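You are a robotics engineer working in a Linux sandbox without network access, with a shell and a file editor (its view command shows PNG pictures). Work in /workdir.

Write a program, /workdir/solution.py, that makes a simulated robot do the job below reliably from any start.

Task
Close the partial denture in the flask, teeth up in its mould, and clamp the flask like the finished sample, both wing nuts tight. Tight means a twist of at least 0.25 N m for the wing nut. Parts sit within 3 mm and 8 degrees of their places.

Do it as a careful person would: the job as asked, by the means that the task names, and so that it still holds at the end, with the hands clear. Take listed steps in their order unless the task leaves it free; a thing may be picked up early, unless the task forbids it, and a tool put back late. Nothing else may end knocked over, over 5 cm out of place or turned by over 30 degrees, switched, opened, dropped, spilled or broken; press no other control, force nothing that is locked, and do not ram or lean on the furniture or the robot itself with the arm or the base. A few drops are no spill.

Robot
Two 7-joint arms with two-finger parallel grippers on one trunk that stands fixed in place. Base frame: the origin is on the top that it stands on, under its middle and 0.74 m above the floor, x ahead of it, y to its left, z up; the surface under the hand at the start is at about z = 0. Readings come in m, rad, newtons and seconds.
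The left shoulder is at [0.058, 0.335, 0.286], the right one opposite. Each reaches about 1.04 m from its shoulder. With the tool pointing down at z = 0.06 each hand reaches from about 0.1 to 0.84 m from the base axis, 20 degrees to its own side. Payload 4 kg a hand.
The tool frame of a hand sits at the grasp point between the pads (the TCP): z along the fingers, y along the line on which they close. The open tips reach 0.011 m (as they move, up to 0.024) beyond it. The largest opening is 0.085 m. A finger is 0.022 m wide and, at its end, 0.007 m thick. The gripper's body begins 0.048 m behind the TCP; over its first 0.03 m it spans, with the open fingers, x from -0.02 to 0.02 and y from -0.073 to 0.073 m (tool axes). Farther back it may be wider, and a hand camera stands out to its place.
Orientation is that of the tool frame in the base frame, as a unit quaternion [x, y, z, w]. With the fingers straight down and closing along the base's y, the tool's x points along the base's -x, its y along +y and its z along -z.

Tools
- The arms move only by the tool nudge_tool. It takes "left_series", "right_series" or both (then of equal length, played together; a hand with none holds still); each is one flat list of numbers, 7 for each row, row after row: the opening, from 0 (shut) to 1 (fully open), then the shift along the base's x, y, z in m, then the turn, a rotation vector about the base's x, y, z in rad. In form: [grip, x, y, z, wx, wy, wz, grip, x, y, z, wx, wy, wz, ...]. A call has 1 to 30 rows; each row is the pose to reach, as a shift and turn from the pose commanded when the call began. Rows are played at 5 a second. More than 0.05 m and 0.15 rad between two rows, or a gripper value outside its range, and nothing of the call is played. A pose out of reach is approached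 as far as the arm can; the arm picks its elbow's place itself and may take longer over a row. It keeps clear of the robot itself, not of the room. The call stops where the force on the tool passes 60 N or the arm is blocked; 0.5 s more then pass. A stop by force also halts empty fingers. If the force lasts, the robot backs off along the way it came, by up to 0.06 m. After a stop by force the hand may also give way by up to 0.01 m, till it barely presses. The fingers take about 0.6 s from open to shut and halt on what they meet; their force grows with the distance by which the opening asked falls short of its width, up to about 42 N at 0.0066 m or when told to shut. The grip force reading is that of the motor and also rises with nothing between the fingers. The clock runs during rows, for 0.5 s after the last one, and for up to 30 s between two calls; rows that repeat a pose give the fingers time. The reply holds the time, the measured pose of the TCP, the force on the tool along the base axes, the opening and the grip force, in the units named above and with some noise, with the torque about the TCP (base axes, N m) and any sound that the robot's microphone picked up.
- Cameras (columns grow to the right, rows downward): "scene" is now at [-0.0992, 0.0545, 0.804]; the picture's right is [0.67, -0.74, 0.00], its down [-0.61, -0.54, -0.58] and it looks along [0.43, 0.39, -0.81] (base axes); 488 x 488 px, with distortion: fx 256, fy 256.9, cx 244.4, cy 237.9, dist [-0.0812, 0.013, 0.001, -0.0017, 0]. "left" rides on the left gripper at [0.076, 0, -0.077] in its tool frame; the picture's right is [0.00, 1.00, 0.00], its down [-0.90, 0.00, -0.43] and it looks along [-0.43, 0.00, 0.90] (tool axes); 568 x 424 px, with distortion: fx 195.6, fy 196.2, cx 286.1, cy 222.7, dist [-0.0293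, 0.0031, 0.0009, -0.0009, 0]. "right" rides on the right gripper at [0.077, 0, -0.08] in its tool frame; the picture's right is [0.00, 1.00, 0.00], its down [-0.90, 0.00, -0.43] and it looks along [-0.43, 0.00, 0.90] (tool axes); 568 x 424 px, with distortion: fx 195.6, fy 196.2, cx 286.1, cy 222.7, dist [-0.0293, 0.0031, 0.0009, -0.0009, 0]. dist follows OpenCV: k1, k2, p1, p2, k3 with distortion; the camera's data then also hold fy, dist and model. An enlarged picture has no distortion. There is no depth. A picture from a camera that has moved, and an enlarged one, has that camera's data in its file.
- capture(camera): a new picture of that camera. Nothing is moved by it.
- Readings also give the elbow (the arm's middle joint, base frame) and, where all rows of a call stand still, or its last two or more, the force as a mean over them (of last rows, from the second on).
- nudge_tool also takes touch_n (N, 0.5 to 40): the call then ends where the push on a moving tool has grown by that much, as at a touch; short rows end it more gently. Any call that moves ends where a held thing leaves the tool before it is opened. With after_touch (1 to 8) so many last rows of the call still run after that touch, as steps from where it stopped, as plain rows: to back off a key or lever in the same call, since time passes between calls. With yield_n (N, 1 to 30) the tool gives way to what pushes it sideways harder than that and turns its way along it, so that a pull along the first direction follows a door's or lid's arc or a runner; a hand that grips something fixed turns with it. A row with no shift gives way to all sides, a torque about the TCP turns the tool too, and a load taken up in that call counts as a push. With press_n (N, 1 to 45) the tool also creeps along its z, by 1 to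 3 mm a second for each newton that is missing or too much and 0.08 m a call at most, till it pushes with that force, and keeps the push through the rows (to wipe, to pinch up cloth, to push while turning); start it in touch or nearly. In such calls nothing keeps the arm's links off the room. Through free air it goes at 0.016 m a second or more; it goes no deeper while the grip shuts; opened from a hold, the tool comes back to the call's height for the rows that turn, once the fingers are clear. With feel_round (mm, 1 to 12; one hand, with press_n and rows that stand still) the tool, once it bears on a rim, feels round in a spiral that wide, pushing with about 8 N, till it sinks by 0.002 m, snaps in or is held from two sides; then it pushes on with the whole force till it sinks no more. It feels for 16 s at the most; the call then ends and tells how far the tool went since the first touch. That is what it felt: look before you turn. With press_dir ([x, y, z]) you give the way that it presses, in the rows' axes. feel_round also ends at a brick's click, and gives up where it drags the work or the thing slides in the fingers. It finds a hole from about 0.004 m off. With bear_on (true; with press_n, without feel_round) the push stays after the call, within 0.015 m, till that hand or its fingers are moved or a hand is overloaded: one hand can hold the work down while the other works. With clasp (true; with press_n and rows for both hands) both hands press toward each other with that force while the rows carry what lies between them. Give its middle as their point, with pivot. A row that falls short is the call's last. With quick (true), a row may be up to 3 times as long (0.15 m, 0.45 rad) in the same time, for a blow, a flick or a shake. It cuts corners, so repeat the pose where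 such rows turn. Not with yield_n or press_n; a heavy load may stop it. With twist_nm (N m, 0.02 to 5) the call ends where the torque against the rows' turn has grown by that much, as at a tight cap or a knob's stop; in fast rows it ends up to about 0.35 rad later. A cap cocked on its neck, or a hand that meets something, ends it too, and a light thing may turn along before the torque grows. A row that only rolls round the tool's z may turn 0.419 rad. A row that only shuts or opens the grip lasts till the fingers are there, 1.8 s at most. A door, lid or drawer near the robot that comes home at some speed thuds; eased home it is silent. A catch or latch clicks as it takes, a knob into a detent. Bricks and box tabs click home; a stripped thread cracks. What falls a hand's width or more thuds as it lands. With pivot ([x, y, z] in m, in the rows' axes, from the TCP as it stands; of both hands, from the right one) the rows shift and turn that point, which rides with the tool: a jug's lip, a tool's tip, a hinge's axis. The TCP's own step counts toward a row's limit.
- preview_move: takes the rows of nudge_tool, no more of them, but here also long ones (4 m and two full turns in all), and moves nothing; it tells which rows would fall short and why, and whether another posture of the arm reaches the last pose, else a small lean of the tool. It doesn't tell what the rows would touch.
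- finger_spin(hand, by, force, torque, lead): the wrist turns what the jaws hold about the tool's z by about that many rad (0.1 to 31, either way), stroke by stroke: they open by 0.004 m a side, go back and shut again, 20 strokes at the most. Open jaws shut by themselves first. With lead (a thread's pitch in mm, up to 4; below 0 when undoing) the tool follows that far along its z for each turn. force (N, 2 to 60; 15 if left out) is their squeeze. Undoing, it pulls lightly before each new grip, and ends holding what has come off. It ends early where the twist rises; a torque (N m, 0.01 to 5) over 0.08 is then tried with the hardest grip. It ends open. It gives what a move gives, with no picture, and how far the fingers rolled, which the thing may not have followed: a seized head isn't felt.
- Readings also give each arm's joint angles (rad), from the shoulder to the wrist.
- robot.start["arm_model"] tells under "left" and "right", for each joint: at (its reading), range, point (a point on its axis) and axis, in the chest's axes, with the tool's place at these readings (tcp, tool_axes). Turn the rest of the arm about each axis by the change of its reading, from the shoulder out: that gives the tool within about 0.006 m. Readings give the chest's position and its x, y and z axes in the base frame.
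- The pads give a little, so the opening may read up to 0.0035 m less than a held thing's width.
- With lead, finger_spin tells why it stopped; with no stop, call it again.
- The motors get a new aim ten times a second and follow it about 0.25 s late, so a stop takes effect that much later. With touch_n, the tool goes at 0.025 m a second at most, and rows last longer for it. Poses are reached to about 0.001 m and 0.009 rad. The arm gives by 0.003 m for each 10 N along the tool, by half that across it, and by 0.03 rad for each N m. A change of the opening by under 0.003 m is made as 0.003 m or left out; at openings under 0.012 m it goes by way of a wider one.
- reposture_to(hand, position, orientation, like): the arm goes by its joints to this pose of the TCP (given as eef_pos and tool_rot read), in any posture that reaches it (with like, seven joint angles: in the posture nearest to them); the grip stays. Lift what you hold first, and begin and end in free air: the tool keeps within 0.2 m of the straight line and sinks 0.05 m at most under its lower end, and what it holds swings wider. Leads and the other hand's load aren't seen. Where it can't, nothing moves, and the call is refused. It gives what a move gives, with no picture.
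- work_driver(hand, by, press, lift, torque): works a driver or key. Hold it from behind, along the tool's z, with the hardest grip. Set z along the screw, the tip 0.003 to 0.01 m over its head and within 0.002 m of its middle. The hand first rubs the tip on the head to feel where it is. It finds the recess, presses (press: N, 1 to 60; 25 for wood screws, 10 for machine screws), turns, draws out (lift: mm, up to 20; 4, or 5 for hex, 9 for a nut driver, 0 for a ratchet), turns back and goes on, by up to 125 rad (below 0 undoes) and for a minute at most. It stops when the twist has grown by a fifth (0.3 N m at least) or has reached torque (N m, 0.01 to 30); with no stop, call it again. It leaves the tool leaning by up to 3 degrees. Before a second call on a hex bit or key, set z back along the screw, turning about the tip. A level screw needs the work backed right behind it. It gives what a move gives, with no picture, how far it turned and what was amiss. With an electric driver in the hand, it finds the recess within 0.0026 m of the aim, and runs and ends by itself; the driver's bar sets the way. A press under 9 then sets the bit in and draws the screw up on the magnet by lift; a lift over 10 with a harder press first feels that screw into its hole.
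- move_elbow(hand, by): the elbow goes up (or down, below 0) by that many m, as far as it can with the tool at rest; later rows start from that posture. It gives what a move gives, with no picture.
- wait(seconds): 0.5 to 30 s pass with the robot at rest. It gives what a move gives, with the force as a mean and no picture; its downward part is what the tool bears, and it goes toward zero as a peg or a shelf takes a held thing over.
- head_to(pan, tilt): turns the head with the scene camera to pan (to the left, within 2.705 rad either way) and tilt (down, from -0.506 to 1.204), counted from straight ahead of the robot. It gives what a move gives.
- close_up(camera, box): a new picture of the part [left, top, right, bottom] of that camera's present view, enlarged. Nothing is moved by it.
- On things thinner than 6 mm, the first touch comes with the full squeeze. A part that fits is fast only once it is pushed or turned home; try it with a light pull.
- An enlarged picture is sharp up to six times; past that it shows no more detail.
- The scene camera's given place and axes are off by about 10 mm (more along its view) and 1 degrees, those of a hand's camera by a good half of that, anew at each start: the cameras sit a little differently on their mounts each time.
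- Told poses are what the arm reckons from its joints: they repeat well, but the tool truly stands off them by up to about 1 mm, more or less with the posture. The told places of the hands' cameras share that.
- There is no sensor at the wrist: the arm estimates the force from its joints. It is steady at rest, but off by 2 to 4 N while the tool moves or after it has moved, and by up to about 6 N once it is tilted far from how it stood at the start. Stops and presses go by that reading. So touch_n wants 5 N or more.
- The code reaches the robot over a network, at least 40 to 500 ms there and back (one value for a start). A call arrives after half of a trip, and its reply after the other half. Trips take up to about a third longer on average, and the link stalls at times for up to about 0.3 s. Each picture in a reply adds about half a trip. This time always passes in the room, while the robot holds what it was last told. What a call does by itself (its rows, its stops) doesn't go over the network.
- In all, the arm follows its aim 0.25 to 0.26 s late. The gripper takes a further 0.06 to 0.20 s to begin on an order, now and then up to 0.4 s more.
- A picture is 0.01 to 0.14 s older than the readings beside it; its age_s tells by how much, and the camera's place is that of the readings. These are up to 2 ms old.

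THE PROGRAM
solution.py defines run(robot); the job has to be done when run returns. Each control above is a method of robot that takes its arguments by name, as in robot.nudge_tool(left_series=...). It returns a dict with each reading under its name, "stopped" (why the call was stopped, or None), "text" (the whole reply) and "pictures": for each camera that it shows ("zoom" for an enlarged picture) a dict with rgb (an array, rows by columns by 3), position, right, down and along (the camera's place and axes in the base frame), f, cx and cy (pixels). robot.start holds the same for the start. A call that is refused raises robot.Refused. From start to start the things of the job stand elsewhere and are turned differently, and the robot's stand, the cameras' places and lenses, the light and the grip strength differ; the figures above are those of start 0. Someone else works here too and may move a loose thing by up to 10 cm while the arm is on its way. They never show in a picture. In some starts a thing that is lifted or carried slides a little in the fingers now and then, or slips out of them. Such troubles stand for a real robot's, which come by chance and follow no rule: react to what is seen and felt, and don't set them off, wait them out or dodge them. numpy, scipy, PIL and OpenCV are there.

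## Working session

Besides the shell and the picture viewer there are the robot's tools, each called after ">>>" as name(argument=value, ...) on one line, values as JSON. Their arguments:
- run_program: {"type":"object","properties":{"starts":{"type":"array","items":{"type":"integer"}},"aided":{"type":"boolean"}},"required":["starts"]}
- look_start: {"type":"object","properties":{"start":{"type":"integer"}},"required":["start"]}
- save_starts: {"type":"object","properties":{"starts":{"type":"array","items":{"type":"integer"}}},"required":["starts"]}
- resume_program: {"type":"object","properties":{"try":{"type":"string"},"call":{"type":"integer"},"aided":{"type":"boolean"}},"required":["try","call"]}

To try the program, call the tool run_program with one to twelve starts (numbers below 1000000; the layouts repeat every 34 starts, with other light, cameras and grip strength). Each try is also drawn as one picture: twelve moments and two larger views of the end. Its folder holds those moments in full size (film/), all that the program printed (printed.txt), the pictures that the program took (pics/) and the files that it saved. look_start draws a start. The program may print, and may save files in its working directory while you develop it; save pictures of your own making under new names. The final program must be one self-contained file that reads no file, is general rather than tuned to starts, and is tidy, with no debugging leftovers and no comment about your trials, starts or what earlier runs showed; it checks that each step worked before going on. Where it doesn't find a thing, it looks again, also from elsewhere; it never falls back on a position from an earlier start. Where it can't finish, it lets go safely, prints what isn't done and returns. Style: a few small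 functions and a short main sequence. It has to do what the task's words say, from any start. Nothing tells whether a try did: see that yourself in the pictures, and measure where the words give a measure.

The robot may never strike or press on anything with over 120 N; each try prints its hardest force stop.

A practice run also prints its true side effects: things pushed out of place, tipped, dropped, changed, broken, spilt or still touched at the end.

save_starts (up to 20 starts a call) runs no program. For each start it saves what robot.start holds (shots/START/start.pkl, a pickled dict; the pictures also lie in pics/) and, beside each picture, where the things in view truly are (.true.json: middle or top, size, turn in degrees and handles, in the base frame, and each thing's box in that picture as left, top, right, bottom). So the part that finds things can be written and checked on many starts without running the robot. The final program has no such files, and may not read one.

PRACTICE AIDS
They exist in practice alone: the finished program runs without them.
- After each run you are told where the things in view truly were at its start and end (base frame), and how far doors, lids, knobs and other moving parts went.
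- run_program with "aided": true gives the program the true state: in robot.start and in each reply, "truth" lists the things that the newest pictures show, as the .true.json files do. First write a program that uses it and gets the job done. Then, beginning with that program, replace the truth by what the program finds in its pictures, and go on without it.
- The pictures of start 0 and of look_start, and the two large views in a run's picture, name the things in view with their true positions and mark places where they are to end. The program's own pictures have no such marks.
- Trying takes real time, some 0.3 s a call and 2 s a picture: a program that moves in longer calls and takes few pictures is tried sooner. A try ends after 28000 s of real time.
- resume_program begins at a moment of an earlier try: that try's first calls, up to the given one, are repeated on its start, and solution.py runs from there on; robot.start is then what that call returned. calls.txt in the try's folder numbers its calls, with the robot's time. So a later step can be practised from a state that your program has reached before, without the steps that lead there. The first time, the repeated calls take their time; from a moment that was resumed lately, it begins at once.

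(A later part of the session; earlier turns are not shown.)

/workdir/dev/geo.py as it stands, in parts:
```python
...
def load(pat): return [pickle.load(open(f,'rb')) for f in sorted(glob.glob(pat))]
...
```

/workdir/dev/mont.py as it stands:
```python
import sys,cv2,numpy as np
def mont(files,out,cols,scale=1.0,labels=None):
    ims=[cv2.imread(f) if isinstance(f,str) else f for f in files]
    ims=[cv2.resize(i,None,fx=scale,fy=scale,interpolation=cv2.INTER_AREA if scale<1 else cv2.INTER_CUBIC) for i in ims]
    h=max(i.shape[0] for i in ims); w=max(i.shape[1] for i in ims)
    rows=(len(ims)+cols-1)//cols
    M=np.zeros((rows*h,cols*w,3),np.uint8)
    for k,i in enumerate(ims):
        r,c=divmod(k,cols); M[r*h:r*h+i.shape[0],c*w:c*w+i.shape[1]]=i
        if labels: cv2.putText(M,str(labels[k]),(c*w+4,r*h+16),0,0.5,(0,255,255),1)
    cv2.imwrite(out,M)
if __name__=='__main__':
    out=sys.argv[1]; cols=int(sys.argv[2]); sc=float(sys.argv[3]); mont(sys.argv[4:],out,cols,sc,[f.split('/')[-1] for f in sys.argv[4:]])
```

View /workdir/dev/m1.png

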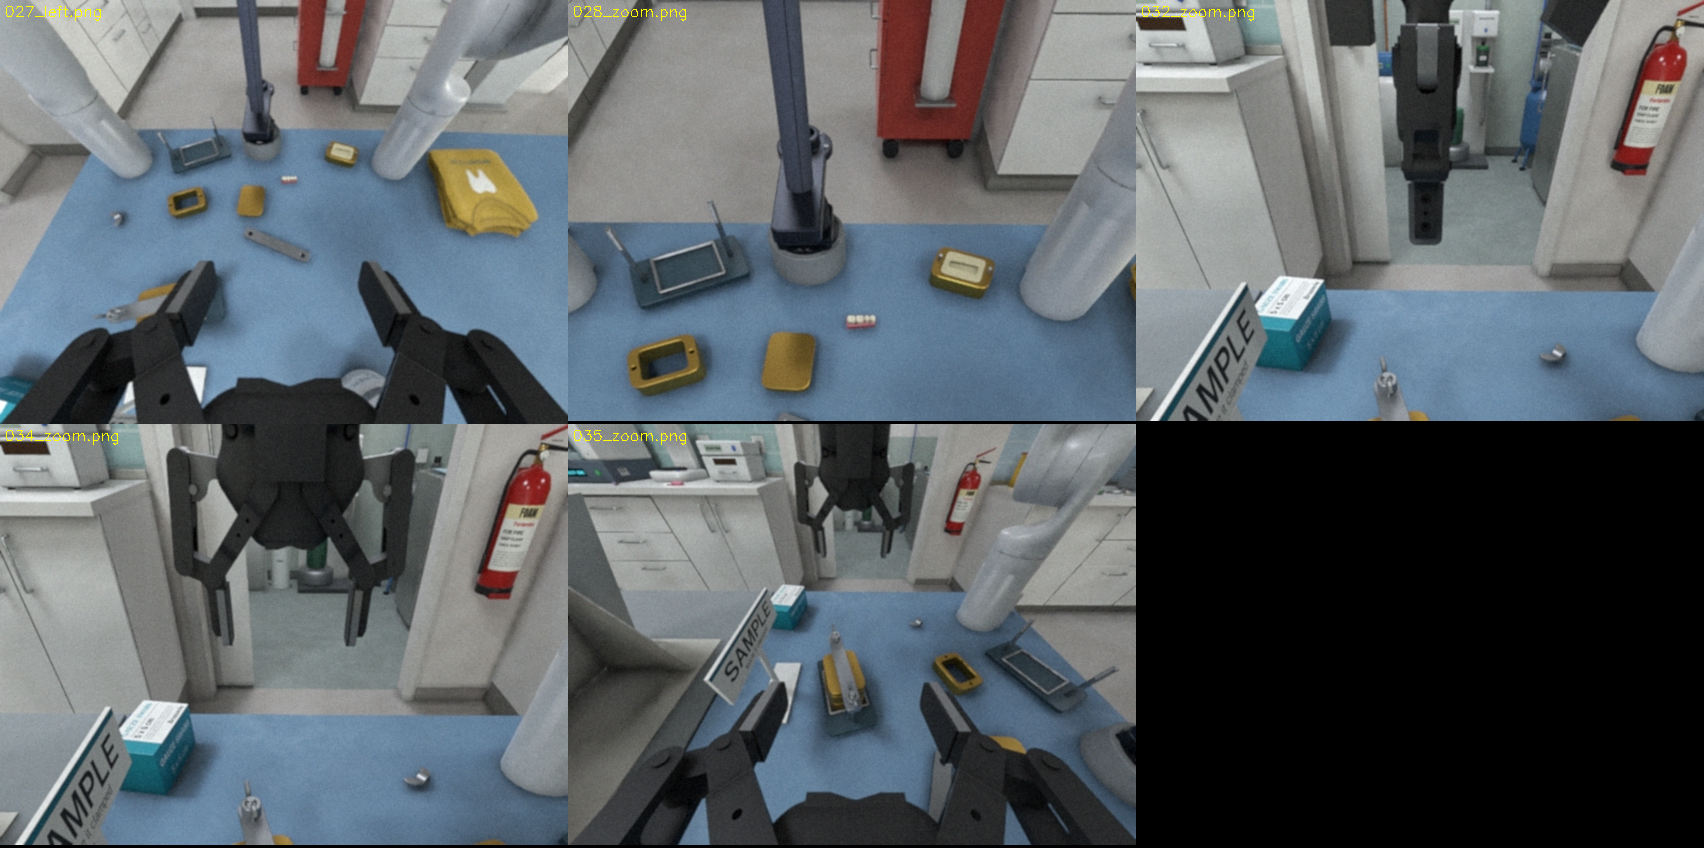

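```bash
cd /workdir; cat > dev/vis.py <<'E'
import numpy as np, cv2
from scipy.spatial.transform import Rotation as Rot

def frame(pos=(0,0,0), rot=None):
    T=np.eye(4); T[:3,3]=pos
    if rot is not None: T[:3,:3]=rot.as_matrix()
    return T
def twist(v): return frame(v[:3],Rot.from_rotvec(v[3:]))
def flat(x,y,yaw,z=0.0): return frame((x,y,z),Rot.from_euler('z',yaw))
def apply(T,P): return P@T[:3,:3].T+T[:3,3]
inv=np.linalg.inv
def unit(v): return v/np.maximum(np.linalg.norm(v,axis=-1,keepdims=True),1e-12)

def rounded(corners,r,n=3):
    out=[]; C=np.array(corners,float)
    for a,b,c in zip(np.roll(C,1,0),C,np.roll(C,-1,0)):
        for t in np.linspace(0,1,n+1):
            out.append(b+r*(1-t)**2*unit(a-b)+r*t**2*unit(c-b))
    return np.array(out)
def oblong(a,b,r=0,n=3):
    C=[(a,-b),(a,b),(-a,b),(-a,-b)]
    return rounded(C,r,n) if r else np.array(C,float)
def taper(a,wide,narrow,r): return rounded([(a,-wide),(a,wide),(-a,narrow),(-a,-narrow)],r)
def circle(r,x=0.0,n=20):
    t=np.arange(n)*2*np.pi/n
    return np.stack([x+r*np.cos(t),r*np.sin(t)],1)
def loft(*levels,caps=(1,1)):
    L=[np.c_[o,np.full(len(o),z)] for o,z in levels]
    F=[np.array([a[i-1],a[i],b[i],b[i-1]]) for a,b in zip(L,L[1:]) for i in range(len(a))]
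    return F+[L[0][::-1]]*caps[0]+[L[-1]]*caps[1]

class Shape:
    def __init__(s,faces,step=0.8,counts=None):
        edges={}; tris=[]
        for f in faces:
            n=unit(np.cross(f-f[0],np.roll(f,-1,0)-f[0]).sum(0))
            tris+=[(f[0],f[i],f[i+1]) for i in range(1,len(f)-1)]
            for a,b in zip(f,np.roll(f,-1,0)):
                edges.setdefault(frozenset((tuple(a.round(6)),tuple(b.round(6)))),[a,b]).append(n)
        rows=[]; s.counts=[]
        for i,(a,b,*ns) in enumerate(edges.values()):
            k=counts[i] if counts else max(1,round(np.linalg.norm(b-a)/step)); s.counts.append(k)
            crease=len(ns)==1 or ns[0]@ns[-1]<0.8
            rows+=[np.r_[(a+(b-a)*(j+.5)/k)/1000,unit(b-a),ns[0],ns[-1],crease] for j in range(k)]
        rows=np.array(rows); s.P,s.T,s.N1,s.N2=(rows[:,i:i+3] for i in (0,3,6,9)); s.crease=rows[:,12]>0
        s.tris=np.array(tris)/1000

def hidden(P,tris,slack=0.0015):
    """P and tris in camera axes"""
    tris=tris[(tris[:,:,2]>0.005).all(1)]
    a,b,c=tris.transpose(1,0,2)
    n=np.cross(b-a,c-a); d=(n*a).sum(1); keep=d<0
    a,b,c,n,d=a[keep],b[keep],c[keep],n[keep],d[keep]
    u=unit(P)
    inside=(u@np.cross(a,b).T<=0)&(u@np.cross(b,c).T<=0)&(u@np.cross(c,a).T<=0)
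    i,j=np.nonzero(inside)
    out=np.zeros(len(P),bool)
    out[i[d[j]/(u[i]*n[j]).sum(1)<np.linalg.norm(P[i],axis=1)-slack]]=True
    return out

class View:
    def __init__(s,pic,tool):
        s.rgb=pic['rgb']; s.tool=tool; s.f=pic['f']; s.c=np.array([pic['cx'],pic['cy']])
        A=np.stack([pic['right'],pic['down'],pic['along']],1)
        s.mount=inv(tool)@frame(pic['position'],Rot.from_matrix(A))
        s.img=cv2.GaussianBlur(s.rgb.astype(np.float32),(0,0),0.8)
    def camera(s,cal):
        M=s.mount.copy(); M[:3,:3]=Rot.from_rotvec(cal[3:]).as_matrix()@M[:3,:3]; M[:3,3]+=cal[:3]
        return s.tool@M
    def pix(s,P): return s.c+s.f*P[...,:2]/np.maximum(P[...,2:],1e-3)
    def inside(s,q,m=0): return (q>=m).all(-1)&(q[...,0]<=s.rgb.shape[1]-1-m)&(q[...,1]<=s.rgb.shape[0]-1-m)
def sample(img,q):
    q=q.astype(np.float32)
    return cv2.remap(img,q[...,0],q[...,1],cv2.INTER_LINEAR,borderMode=cv2.BORDER_REPLICATE)

def visible(view,shape,M,extra=None):
    """M: shape -> camera"""
    eye=inv(M)[:3,3]-shape.P
    f1=(eye*shape.N1).sum(1)>0; f2=(eye*shape.N2).sum(1)>0
    k=np.nonzero((f1!=f2)|(shape.crease&f1))[0]
    P=apply(M,shape.P[k])
    ok=view.inside(view.pix(P),4)&(np.abs((unit(eye[k])*shape.T[k]).sum(1))<0.95)
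    k,P=k[ok],P[ok]
    tris=apply(M,shape.tris)
    if extra is not None: tris=np.concatenate([tris,extra])
    return k[~hidden(P,tris)]

def match(view,P,T,reach):
    """edge points in camera axes -> normal, matched pixel, weight, px per m"""
    q=view.pix(P); t=unit(view.pix(P+1e-4*T)-q); n=t[:,::-1]*[1,-1]
    scale=view.f/np.median(P[:,2]); sig=max(reach*scale,0.9)
    step=max(0.5,sig/6); r=np.arange(-int(2.5*sig/step)-2,int(2.5*sig/step)+3)*step
    line=q[:,None]+n[:,None]*r[:,None]
    prof=sum(sample(view.img,line+t[:,None]*k) for k in (-1.5,0,1.5))/3
    g=np.linalg.norm(prof[:,2:]-prof[:,:-2],axis=2)/(2*step)/np.sqrt(prof[:,1:-1].mean(2)/100+0.2)
    a,b,c=g[:,:-2],g[:,1:-1],g[:,2:]
    pos=r[2:-2]+step*np.clip(0.5*(a-c)/np.minimum(a-2*b+c,-1e-6),-.5,.5)
    w=((b>=a)&(b>c))*b**2/(b**2+6**2)*np.exp(-0.5*(pos/sig)**2)
    j=w.argmax(1); i=np.arange(len(q))
    return n,q+n*pos[i,j][:,None],w[i,j],scale
E
cat > dev/shapes.py <<'E'
from vis import *
def flask(inset=0): return oblong(39-inset,28-inset,14-0.6*inset)
def bore(x,r,c,z): return loft((circle(r+c,x),z),(circle(r,x),z-c),caps=(0,0))
def ring(p):
    return loft((flask(p['c']),0),(flask(),p['c']),(flask(),24-p['c']),(flask(p['c']),24),(oblong(p['a']+p['ci'],p['b']+p['ci'],7.5),24),(oblong(p['a'],p['b'],7),24-p['ci']),(oblong(p['a'],p['b'],7),0.5),caps=(0,0))+bore(p['hx'],p['hr'],p['hc'],24)+bore(-p['hx'],p['hr'],p['hc'],24)
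def lower(p):
    F=loft((flask(p['c']),0),(flask(),p['c']),(flask(),p['h']-p['c']),(flask(p['c']),p['h']),(oblong(p['a'],p['b'],7),p['h']),caps=(1,0))
    F+=loft((oblong(p['a']-1e-3,p['b'],7),p['h']),(taper(p['l']+p['mc'],p['w']+p['mc'],p['n']+p['mc'],3),p['h']),(taper(p['l'],p['w'],p['n'],2.5),p['h']-p['md']),(taper(p['l'],p['w'],p['n'],2.5),p['h']-p['d']),caps=(0,1))
    for x in (p['hx'],-p['hx']): F+=loft((circle(p['pr'],x),p['h']),(circle(p['pr'],x),32-p['pc']),(circle(p['pt'],x),32),caps=(0,1))
    return F
def lid(p):
    return loft((oblong(p['a'],p['b'],7),0),(oblong(p['a'],p['b'],7),p['z']))+loft((flask(p['c']),p['z']),(flask(),p['z']+p['c']),(flask(),p['h']-p['c']),(flask(p['c']),p['h']))
def bar(p):
    return loft((oblong(71,11,p['r']),0.3),(oblong(71,11,p['r']),10-p['c']),(oblong(71-p['c'],11-p['c'],p['r']),10))+bore(p['hx'],p['hr'],p['hc'],10)+bore(-p['hx'],p['hr'],p['hc'],10)
def clamp(p):
    F=loft((oblong(74,40,p['r']),0.3),(oblong(74,40,p['r']),p['h']-p['c']),(oblong(74-p['c'],40-p['c'],p['r']),p['h']))
    R=lambda d,r:oblong(40+d,29+d,r)
    F+=loft((R(p['o'],2),p['h']),(R(p['o'],2),p['oz']),(R(p['to'],1.5),p['t']),(R(p['ti'],.3),p['t']),(R(p['i'],.3),p['iz']),(R(p['i'],.3),p['h']),caps=(0,0))
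    for x in (p['sx'],-p['sx']):
        F+=loft((circle(p['sr0'],x),p['h']),(circle(p['sr0'],x),p['sz']),caps=(0,0))+loft((circle(p['sr'],x),p['sz']),(circle(p['sr'],x),p['st']-p['sc']),(circle(p['sr']-p['sc'],x),p['st']))
    return F
def denture(p):
    c=p['c']
    F=loft((taper(p['l']-.01,p['w'],p['n'],p['r']),0.3),(taper(p['l'],p['w'],p['n'],p['r']),p['h']-c),(taper(p['l']-c,p['w']-c,p['n']-c,p['r']-.5),p['h']))
    for x,a,b,t in ((p['x1'],p['a1'],p['b1'],p['t1']),(p['x2'],p['a1'],p['b1'],p['t1']),(p['x3'],p['a2'],p['b2'],p['t2']),(p['x4'],p['a2'],p['b2'],p['t2'])):
        o=lambda k:k*oblong(a,b,min(a,b)*(.98 if a<4.4 else .9),4)+[x,0]
        F+=loft((o(p['k0']),p['h']),(o(1),p['z1']),(o(.97),t-p['z2']),(o(p['k3']),t-p['z3']),(o(p['k4']),t),caps=(0,1))
    return F
def nut(p):
    R=8.5;c=p['c']
    F=loft((circle(R-c,n=24),0),(circle(R,n=24),c),(circle(R,n=24),p['h']-c),(circle(R-c,n=24),p['h']),(circle(p['r']+p['bc'],n=24),p['h']),(circle(p['r'],n=24),p['h']-p['bc']),(circle(p['r'],n=24),p['bc']),(circle(p['r']+p['bc'],n=24),0),(circle(R-c,n=24),0),caps=(0,0))
    W=np.array([(8.3,p['z0']),(p['x1'],p['z1']),(p['x2'],p['z2']),(p['x3'],p['z3']),(p['x4'],p['z4']),(p['x5'],p['h'])])
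    for sg in (1,-1): F+=[f[:,[0,2,1]]*[sg,-sg,1] for f in loft((W,-p['t']),(W,p['t']))]
    return F
PAR=dict(
 ring=dict(c=1,a=26,b=21,ci=1,hx=32.7,hr=2.7,hc=1),
 lower=dict(c=1,h=22,a=26,b=21,l=18.5,w=8.1,n=5.1,mc=.8,md=.8,d=5,hx=32.7,pr=2.3,pc=1.5,pt=1.2),
 lid=dict(a=25,b=20,z=5,c=1,h=15),
 bar=dict(r=6,c=.6,hx=58,hr=4.5,hc=1),
 clamp=dict(r=10,h=10,c=1,o=4.4,oz=13,to=3.6,t=14,ti=2,i=0,iz=12,sx=58,sr0=3.5,sr=4,sz=70,st=94,sc=1),
 denture=dict(l=18,w=7.5,n=4.5,r=2.5,h=8,c=1.2,x1=-13.3,x2=-6,x3=2.7,x4=12.5,a1=3.6,b1=3.9,a2=5.2,b2=4.8,t1=15,t2=15,k0=.9,z1=10.5,z2=2.5,z3=.8,k3=.82,k4=.55),
 nut=dict(c=.4,h=11.5,r=4,bc=.8,z0=2,x1=15,z1=5,x2=20,z2=15,x3=18,z3=20.5,x4=12,z4=19.7,x5=7.8,t=1.8))
E
cat > dev/fit1.py <<'E'
import sys; sys.path.insert(0,'dev')
from shapes import *
import shapes,pickle,glob
from mont import mont
def views(pat):
    out=[]
    for f in sorted(glob.glob(pat)):
        p=pickle.load(open(f,'rb')); out.append(View(p,frame(p['tcp'],Rot.from_quat(p['quat']))))
    return out
def draw(v,sh,M,k,z=2):
    im=cv2.resize(np.ascontiguousarray(v.rgb[:,:,::-1]),None,fx=z,fy=z,interpolation=cv2.INTER_CUBIC)
    for q in v.pix(apply(M,sh.P[k])): cv2.circle(im,tuple(np.round(((q+.5)*z-.5)*8).astype(int)),6,(0,255,0),-1,cv2.LINE_AA,3)
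    return im
def fitall(jobs,cal,reaches,freecal=True,freeshape=True,wob=0.0002):
    # jobs: name, views, pose ; each view gets a small own tool offset
    for J in jobs: J.setdefault('off',np.zeros((len(J['V']),6))); J.setdefault('par',dict(PAR[J['n']]))
    for reach in reaches:
        cols=6; blocks=[]
        for J in jobs:
            J['c0']=cols; cols+=6+len(J['par'])+6*len(J['V'])
        H=np.zeros((cols,cols)); g=np.zeros(cols)
        for J in jobs:
            fn=getattr(shapes,J['n']); sh=J['sh']=Shape(fn(J['par']),J.get('step',0.8))
            dP=[(Shape(fn({**J['par'],k:x+.01}),counts=sh.counts).P-sh.P)/.01 for k,x in J['par'].items()] if freeshape else []
            J['sc']=[];J['rms']=[]
            for vi,v in enumerate(J['V']):
                Mf=lambda c,d,o: inv(v.tool@twist(o)@inv(v.tool)@v.camera(c))@J['T']@twist(d)
                z=np.zeros(6); o=J['off'][vi]; M=Mf(cal,z,o); k=visible(v,sh,M); P=sh.P[k]
                n,q,w,scale=match(v,apply(M,P),sh.T[k]@M[:3,:3].T,reach)
                res=lambda M,P=P:((v.pix(apply(M,P))-q)*n).sum(1)/scale
                r=res(M); E=np.eye(6)*1e-5; A=np.zeros((len(r),cols)); c0=J['c0']; c1=c0+6+len(J['par'])+6*vi
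                for i in range(6):
                    A[:,i]=(res(Mf(cal+E[i],z,o))-r)/1e-5; A[:,c0+i]=(res(Mf(cal,E[i],o))-r)/1e-5; A[:,c1+i]=(res(Mf(cal,z,o+E[i]))-r)/1e-5
                for i,d in enumerate(dP): A[:,c0+6+i]=(res(M,P+d[k]*.01)-r)/.01
                W=w/0.0005**2; H+=A.T@(A*W[:,None]); g-=A.T@(W*r); J['sc'].append(w.mean()); J['rms'].append(np.sqrt((w*r*r).sum()/w.sum())*1e3)
        sig=np.ones(cols); cur=np.zeros(cols); sig[:6]=[.01]*6 if freecal else 1e-8
        for J in jobs:
            c0=J['c0']; npar=len(J['par']); sig[c0:c0+6]=.01
            # upright on the table
            B=np.zeros((3,cols)); R=J['T'][:3,:3]; B[0,c0:c0+3]=R[2]/J.get('sz',0.0003); B[1,c0+3:c0+6]=R[0]/.0005; B[2,c0+3:c0+6]=R[1]/.0005
            H+=B.T@B; g[:]-=B[0]*(J['T'][2,3]-J.get('z',0))/J.get('sz',0.0003)
            sig[c0+6:c0+6+npar]=0.7; cur[c0+6:c0+6+npar]=[J['par'][k]-PAR[J['n']][k] for k in J['par']]
            sig[c0+6+npar:c0+6+npar+6*len(J['V'])]=np.tile([wob]*3+[.001]*3,len(J['V'])); cur[c0+6+npar:c0+6+npar+6*len(J['V'])]=J['off'].ravel()
        x=np.linalg.solve(H+np.diag(sig**-2.),g-cur/sig**2)
        cal=cal+x[:6]
        for J in jobs:
            c0=J['c0']; npar=len(J['par']); J['T']=J['T']@twist(x[c0:c0+6])
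            if freeshape:
                for i,k in enumerate(J['par']): J['par'][k]+=x[c0+6+i]
            J['off']+=x[c0+6+npar:c0+6+npar+6*len(J['V'])].reshape(-1,6)
    return cal
def show(J,cal,idx,z=2):
    out=[]
    for vi in idx:
        v=J['V'][vi]; M=inv(v.tool@twist(J['off'][vi])@inv(v.tool)@v.camera(cal))@J['T']; out.append(draw(v,J['sh'],M,visible(v,J['sh'],M),z))
    return out
if __name__=='__main__':
    cal=np.load('dev/cal0.npy'); d=np.radians
    V=lambda n:views(f'runs/005_start0/v*_{n}.pkl')
    side=frame((0,0,.0085),Rot.from_euler('x',90,degrees=True))@frame((0,0,-.0105))
    jobs=[dict(n='ring',V=V('ring'),T=flat(.2446,.714,d(-62.9))),dict(n='lower',V=[V('lower')[i] for i in (0,1,3,4,5)],T=flat(.4722,.5005,d(171))),
     dict(n='lid',V=V('lid'),T=flat(.337,.425,d(58))),dict(n='bar',V=V('bar'),T=flat(.210,.3545,d(92))),dict(n='clamp',V=V('clamp'),T=flat(.426,.599,d(1)),step=1.2),
     dict(n='denture',V=V('denture'),T=flat(.2216,.511,d(-144)),step=.5),dict(n='nut',V=V('nut2'),T=flat(.3516,.7302,d(139))@side,z=.0085,step=.5)]
    cal=fitall(jobs,cal,[.002,.001,.001,.0006,.0004],freeshape=False)
    print(cal.round(4))
    cal=fitall(jobs,cal,[.0006,.0005,.0004,.0003,.0003,.0002,.0002])
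    print(cal.round(4)); np.save('dev/cal1.npy',cal)
    for J in jobs:
        print(J['n'],J['T'][:3,3].round(4),{k:round(float(x),2) for k,x in J['par'].items()},np.round(J['sc'],2),np.round(J['rms'],2),(J['off'][:,:3].std()*1e3).round(2))
    pickle.dump((jobs,cal),open('dev/fit1.pkl','wb'))
    mont(sum([show(J,cal,[i],1.6) for J,i in zip(jobs,(4,0,2,4,2,1,3))],[])+show(jobs[5],cal,[3],1.6),'dev/m1.png',2)
E
time python3 dev/fit1.py
```

```text
[ 0.0029  0.0062 -0.0168  0.0092 -0.0016 -0.0041]
[ 0.0035  0.0066 -0.0169  0.0095 -0.0038 -0.0005]
ring [ 2.447e-01  7.140e-01 -3.000e-04] {'c': 0.94, 'a': 25.92, 'b': 20.95, 'ci': 0.8, 'hx': 32.52, 'hr': 2.69, 'hc': 1.13} [0.63 0.59 0.65 0.68 0.72 0.62] [0.13 0.12 0.11 0.12 0.12 0.13] 0.1
lower [4.722e-01 5.008e-01 2.000e-04] {'c': 1.0, 'h': 21.94, 'a': 26.01, 'b': 21.03, 'l': 18.62, 'w': 8.36, 'n': 5.23, 'mc': 0.79, 'md': 1.28, 'd': 4.23, 'hx': 32.44, 'pr': 2.43, 'pc': 1.43, 'pt': 1.23} [0.68 0.74 0.74 0.69 0.67] [0.1  0.09 0.09 0.1  0.1 ] 0.12
lid [3.368e-01 4.258e-01 1.000e-04] {'a': 25.0, 'b': 20.0, 'z': 5.81, 'c': 0.91, 'h': 14.58} [0.68 0.65 0.6  0.72 0.75 0.68] [0.13 0.13 0.14 0.11 0.12 0.13] 0.1
bar [ 0.2094  0.3565 -0.0007] {'r': 6.38, 'c': 0.05, 'hx': 58.31, 'hr': 4.29, 'hc': 0.59} [0.74 0.76 0.66 0.72 0.74] [0.16 0.15 0.15 0.18 0.17] 0.07
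clamp [0.4275 0.5994 0.0009] {'r': 8.43, 'h': 10.68, 'c': 0.12, 'o': 3.72, 'oz': 13.0, 'to': 4.15, 't': 14.31, 'ti': 2.0, 'i': -0.13, 'iz': 12.64, 'sx': 58.16, 'sr0': 3.62, 'sr': 4.05, 'sz': 70.13, 'st': 92.48, 'sc': 0.81} [0.68 0.56 0.59 0.6  0.59 0.67] [0.25 0.32 0.28 0.3  0.28 0.25] 0.18
denture [2.213e-01 5.108e-01 3.000e-04] {'l': 18.07, 'w': 7.65, 'n': 4.68, 'r': 2.65, 'h': 7.27, 'c': 1.28, 'x1': -14.0, 'x2': -6.98, 'x3': 1.8, 'x4': 12.19, 'a1': 3.31, 'b1': 3.94, 'a2': 5.23, 'b2': 4.89, 't1': 15.14, 't2': 15.03, 'k0': 0.94, 'z1': 9.83, 'z2': 2.88, 'z3': 1.01, 'k3': 0.82, 'k4': 0.72} [0.68 0.7  0.71 0.71 0.71 0.68] [0.08 0.09 0.08 0.08 0.09 0.08] 0.07
nut [0.3442 0.7223 0.0082] {'c': 0.58, 'h': 12.02, 'r': 4.31, 'bc': 0.93, 'z0': 1.79, 'x1': 14.97, 'z1': 5.06, 'x2': 20.01, 'z2': 14.99, 'x3': 18.0, 'z3': 20.95, 'x4': 11.94, 'z4': 19.89, 'x5': 7.59, 't': 0.98} [0.55 0.56 0.58 0.65 0.66 0.54] [0.11 0.11 0.09 0.1  0.1  0.11] 0.05
real	0m49.181s
user	1m0.838s
sys	0m0.664s
```

View /workdir/dev/m1.png

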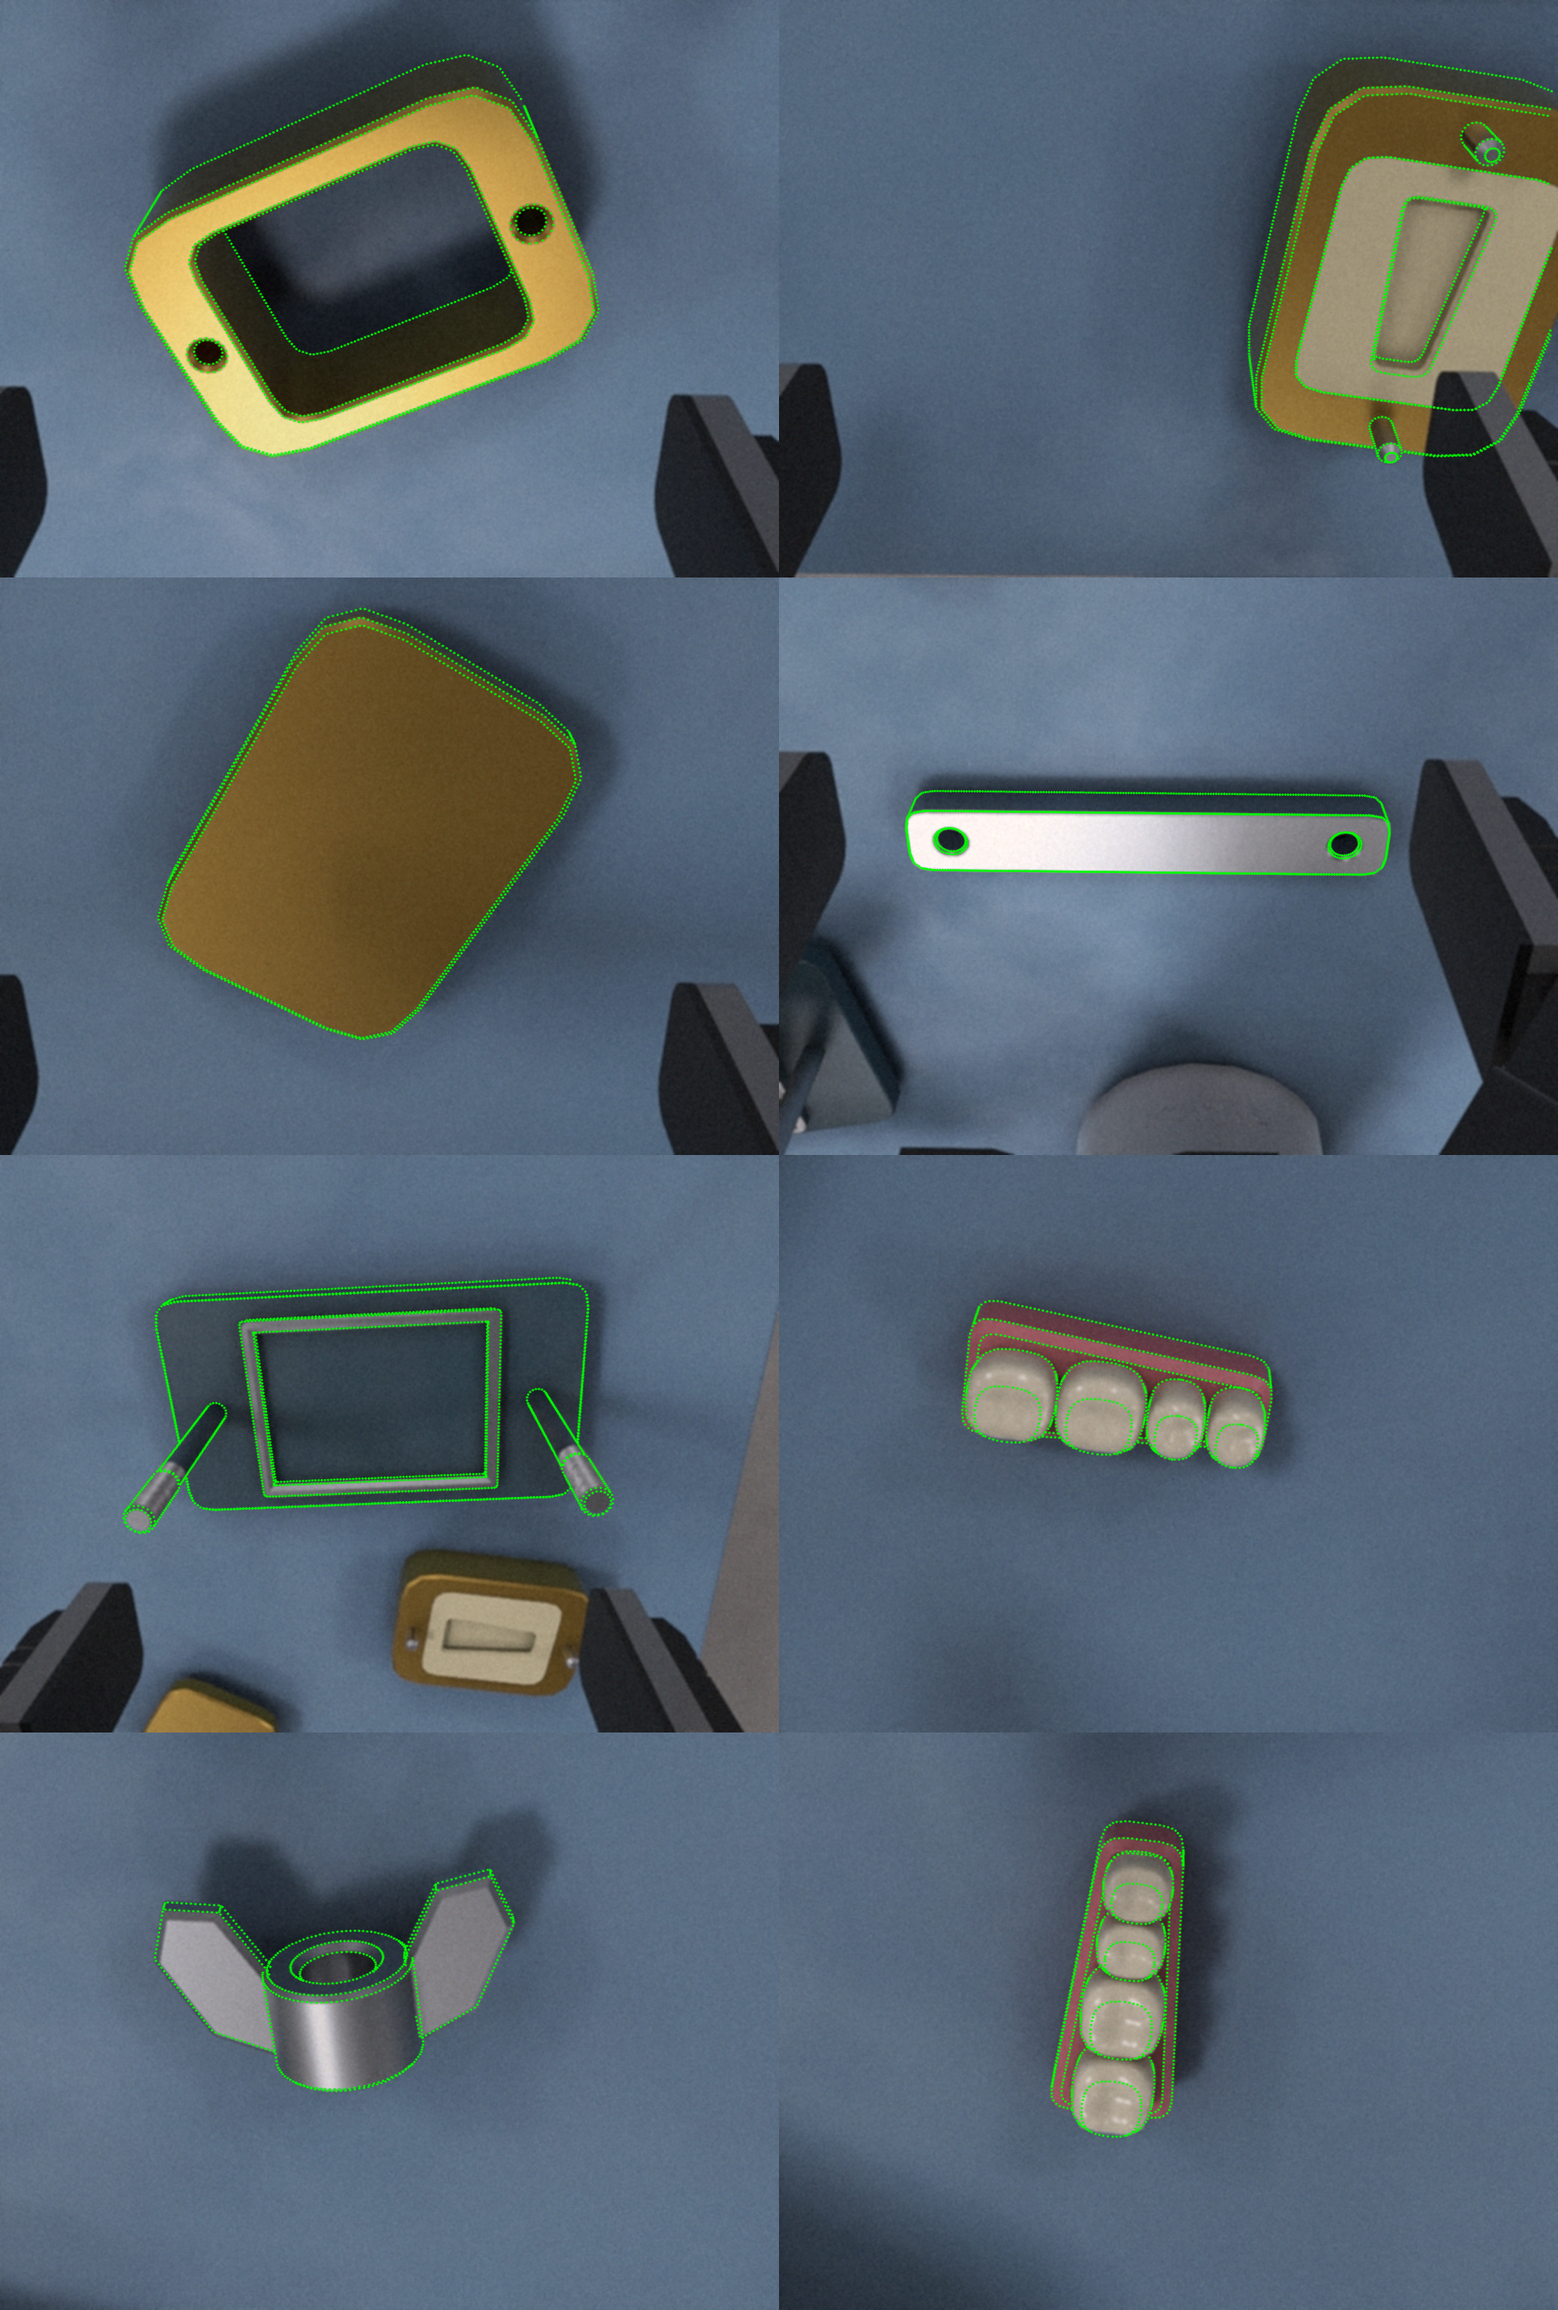

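```bash
cd /workdir; cat > dev/fit2.py <<'E'
import sys; sys.path.insert(0,'dev')
from fit1 import *
jobs,cal=pickle.load(open('dev/fit1.pkl','rb'))
PAR['clamp'].update(r=8.5,h=12,c=.5,o=4.2,oz=15,to=3.6,t=16,ti=2,i=0,iz=14,sx=58,sr0=3.6,sr=4,sz=65,st=94,sc=.8)
PAR['nut'].update(t=1.6,h=12,z3=21,z4=20,r=4.3)
Js=[jobs[4],jobs[6]]
for J in Js: J['par']=dict(PAR[J['n']]); J['off']*=0; J['sz']=0.00005
Js[0]['T'][2,3]=0
fitall(Js,cal,[.0008,.0006,.0004],freecal=False,freeshape=False)
fitall(Js,cal,[.0006,.0005,.0004,.0003,.0003,.0002,.0002],freecal=False)
for J in Js:
    print(J['n'],J['T'][:3,3].round(4),{k:round(float(x),2) for k,x in J['par'].items()},np.round(J['sc'],2),np.round(J['rms'],2),(J['off'][:,:3].std()*1e3).round(2))
a=show(Js[0],cal,[2],4)[0]; b=show(Js[1],cal,[4],3)[0]
cv2.imwrite('dev/m1.png',np.hstack([a[450:1150,300:1100],b[250:950,450:1250]]))
E
python3 dev/fit2.py
```

```text
clamp [0.4274 0.5994 0.    ] {'r': 8.2, 'h': 11.34, 'c': 0.06, 'o': 3.72, 'oz': 12.2, 'to': 4.09, 't': 15.65, 'ti': 1.57, 'i': -0.05, 'iz': 14.63, 'sx': 58.14, 'sr0': 3.63, 'sr': 4.0, 'sz': 64.83, 'st': 93.07, 'sc': 0.99} [0.68 0.59 0.58 0.61 0.63 0.68] [0.23 0.29 0.28 0.28 0.25 0.22] 0.14
nut [0.3441 0.7223 0.0085] {'c': 0.59, 'h': 12.01, 'r': 4.31, 'bc': 0.93, 'z0': 1.78, 'x1': 15.03, 'z1': 5.07, 'x2': 20.0, 'z2': 14.93, 'x3': 17.93, 'z3': 20.86, 'x4': 11.97, 'z4': 19.84, 'x5': 7.61, 't': 0.88} [0.56 0.56 0.58 0.64 0.66 0.56] [0.11 0.11 0.09 0.1  0.1  0.11] 0.08
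```

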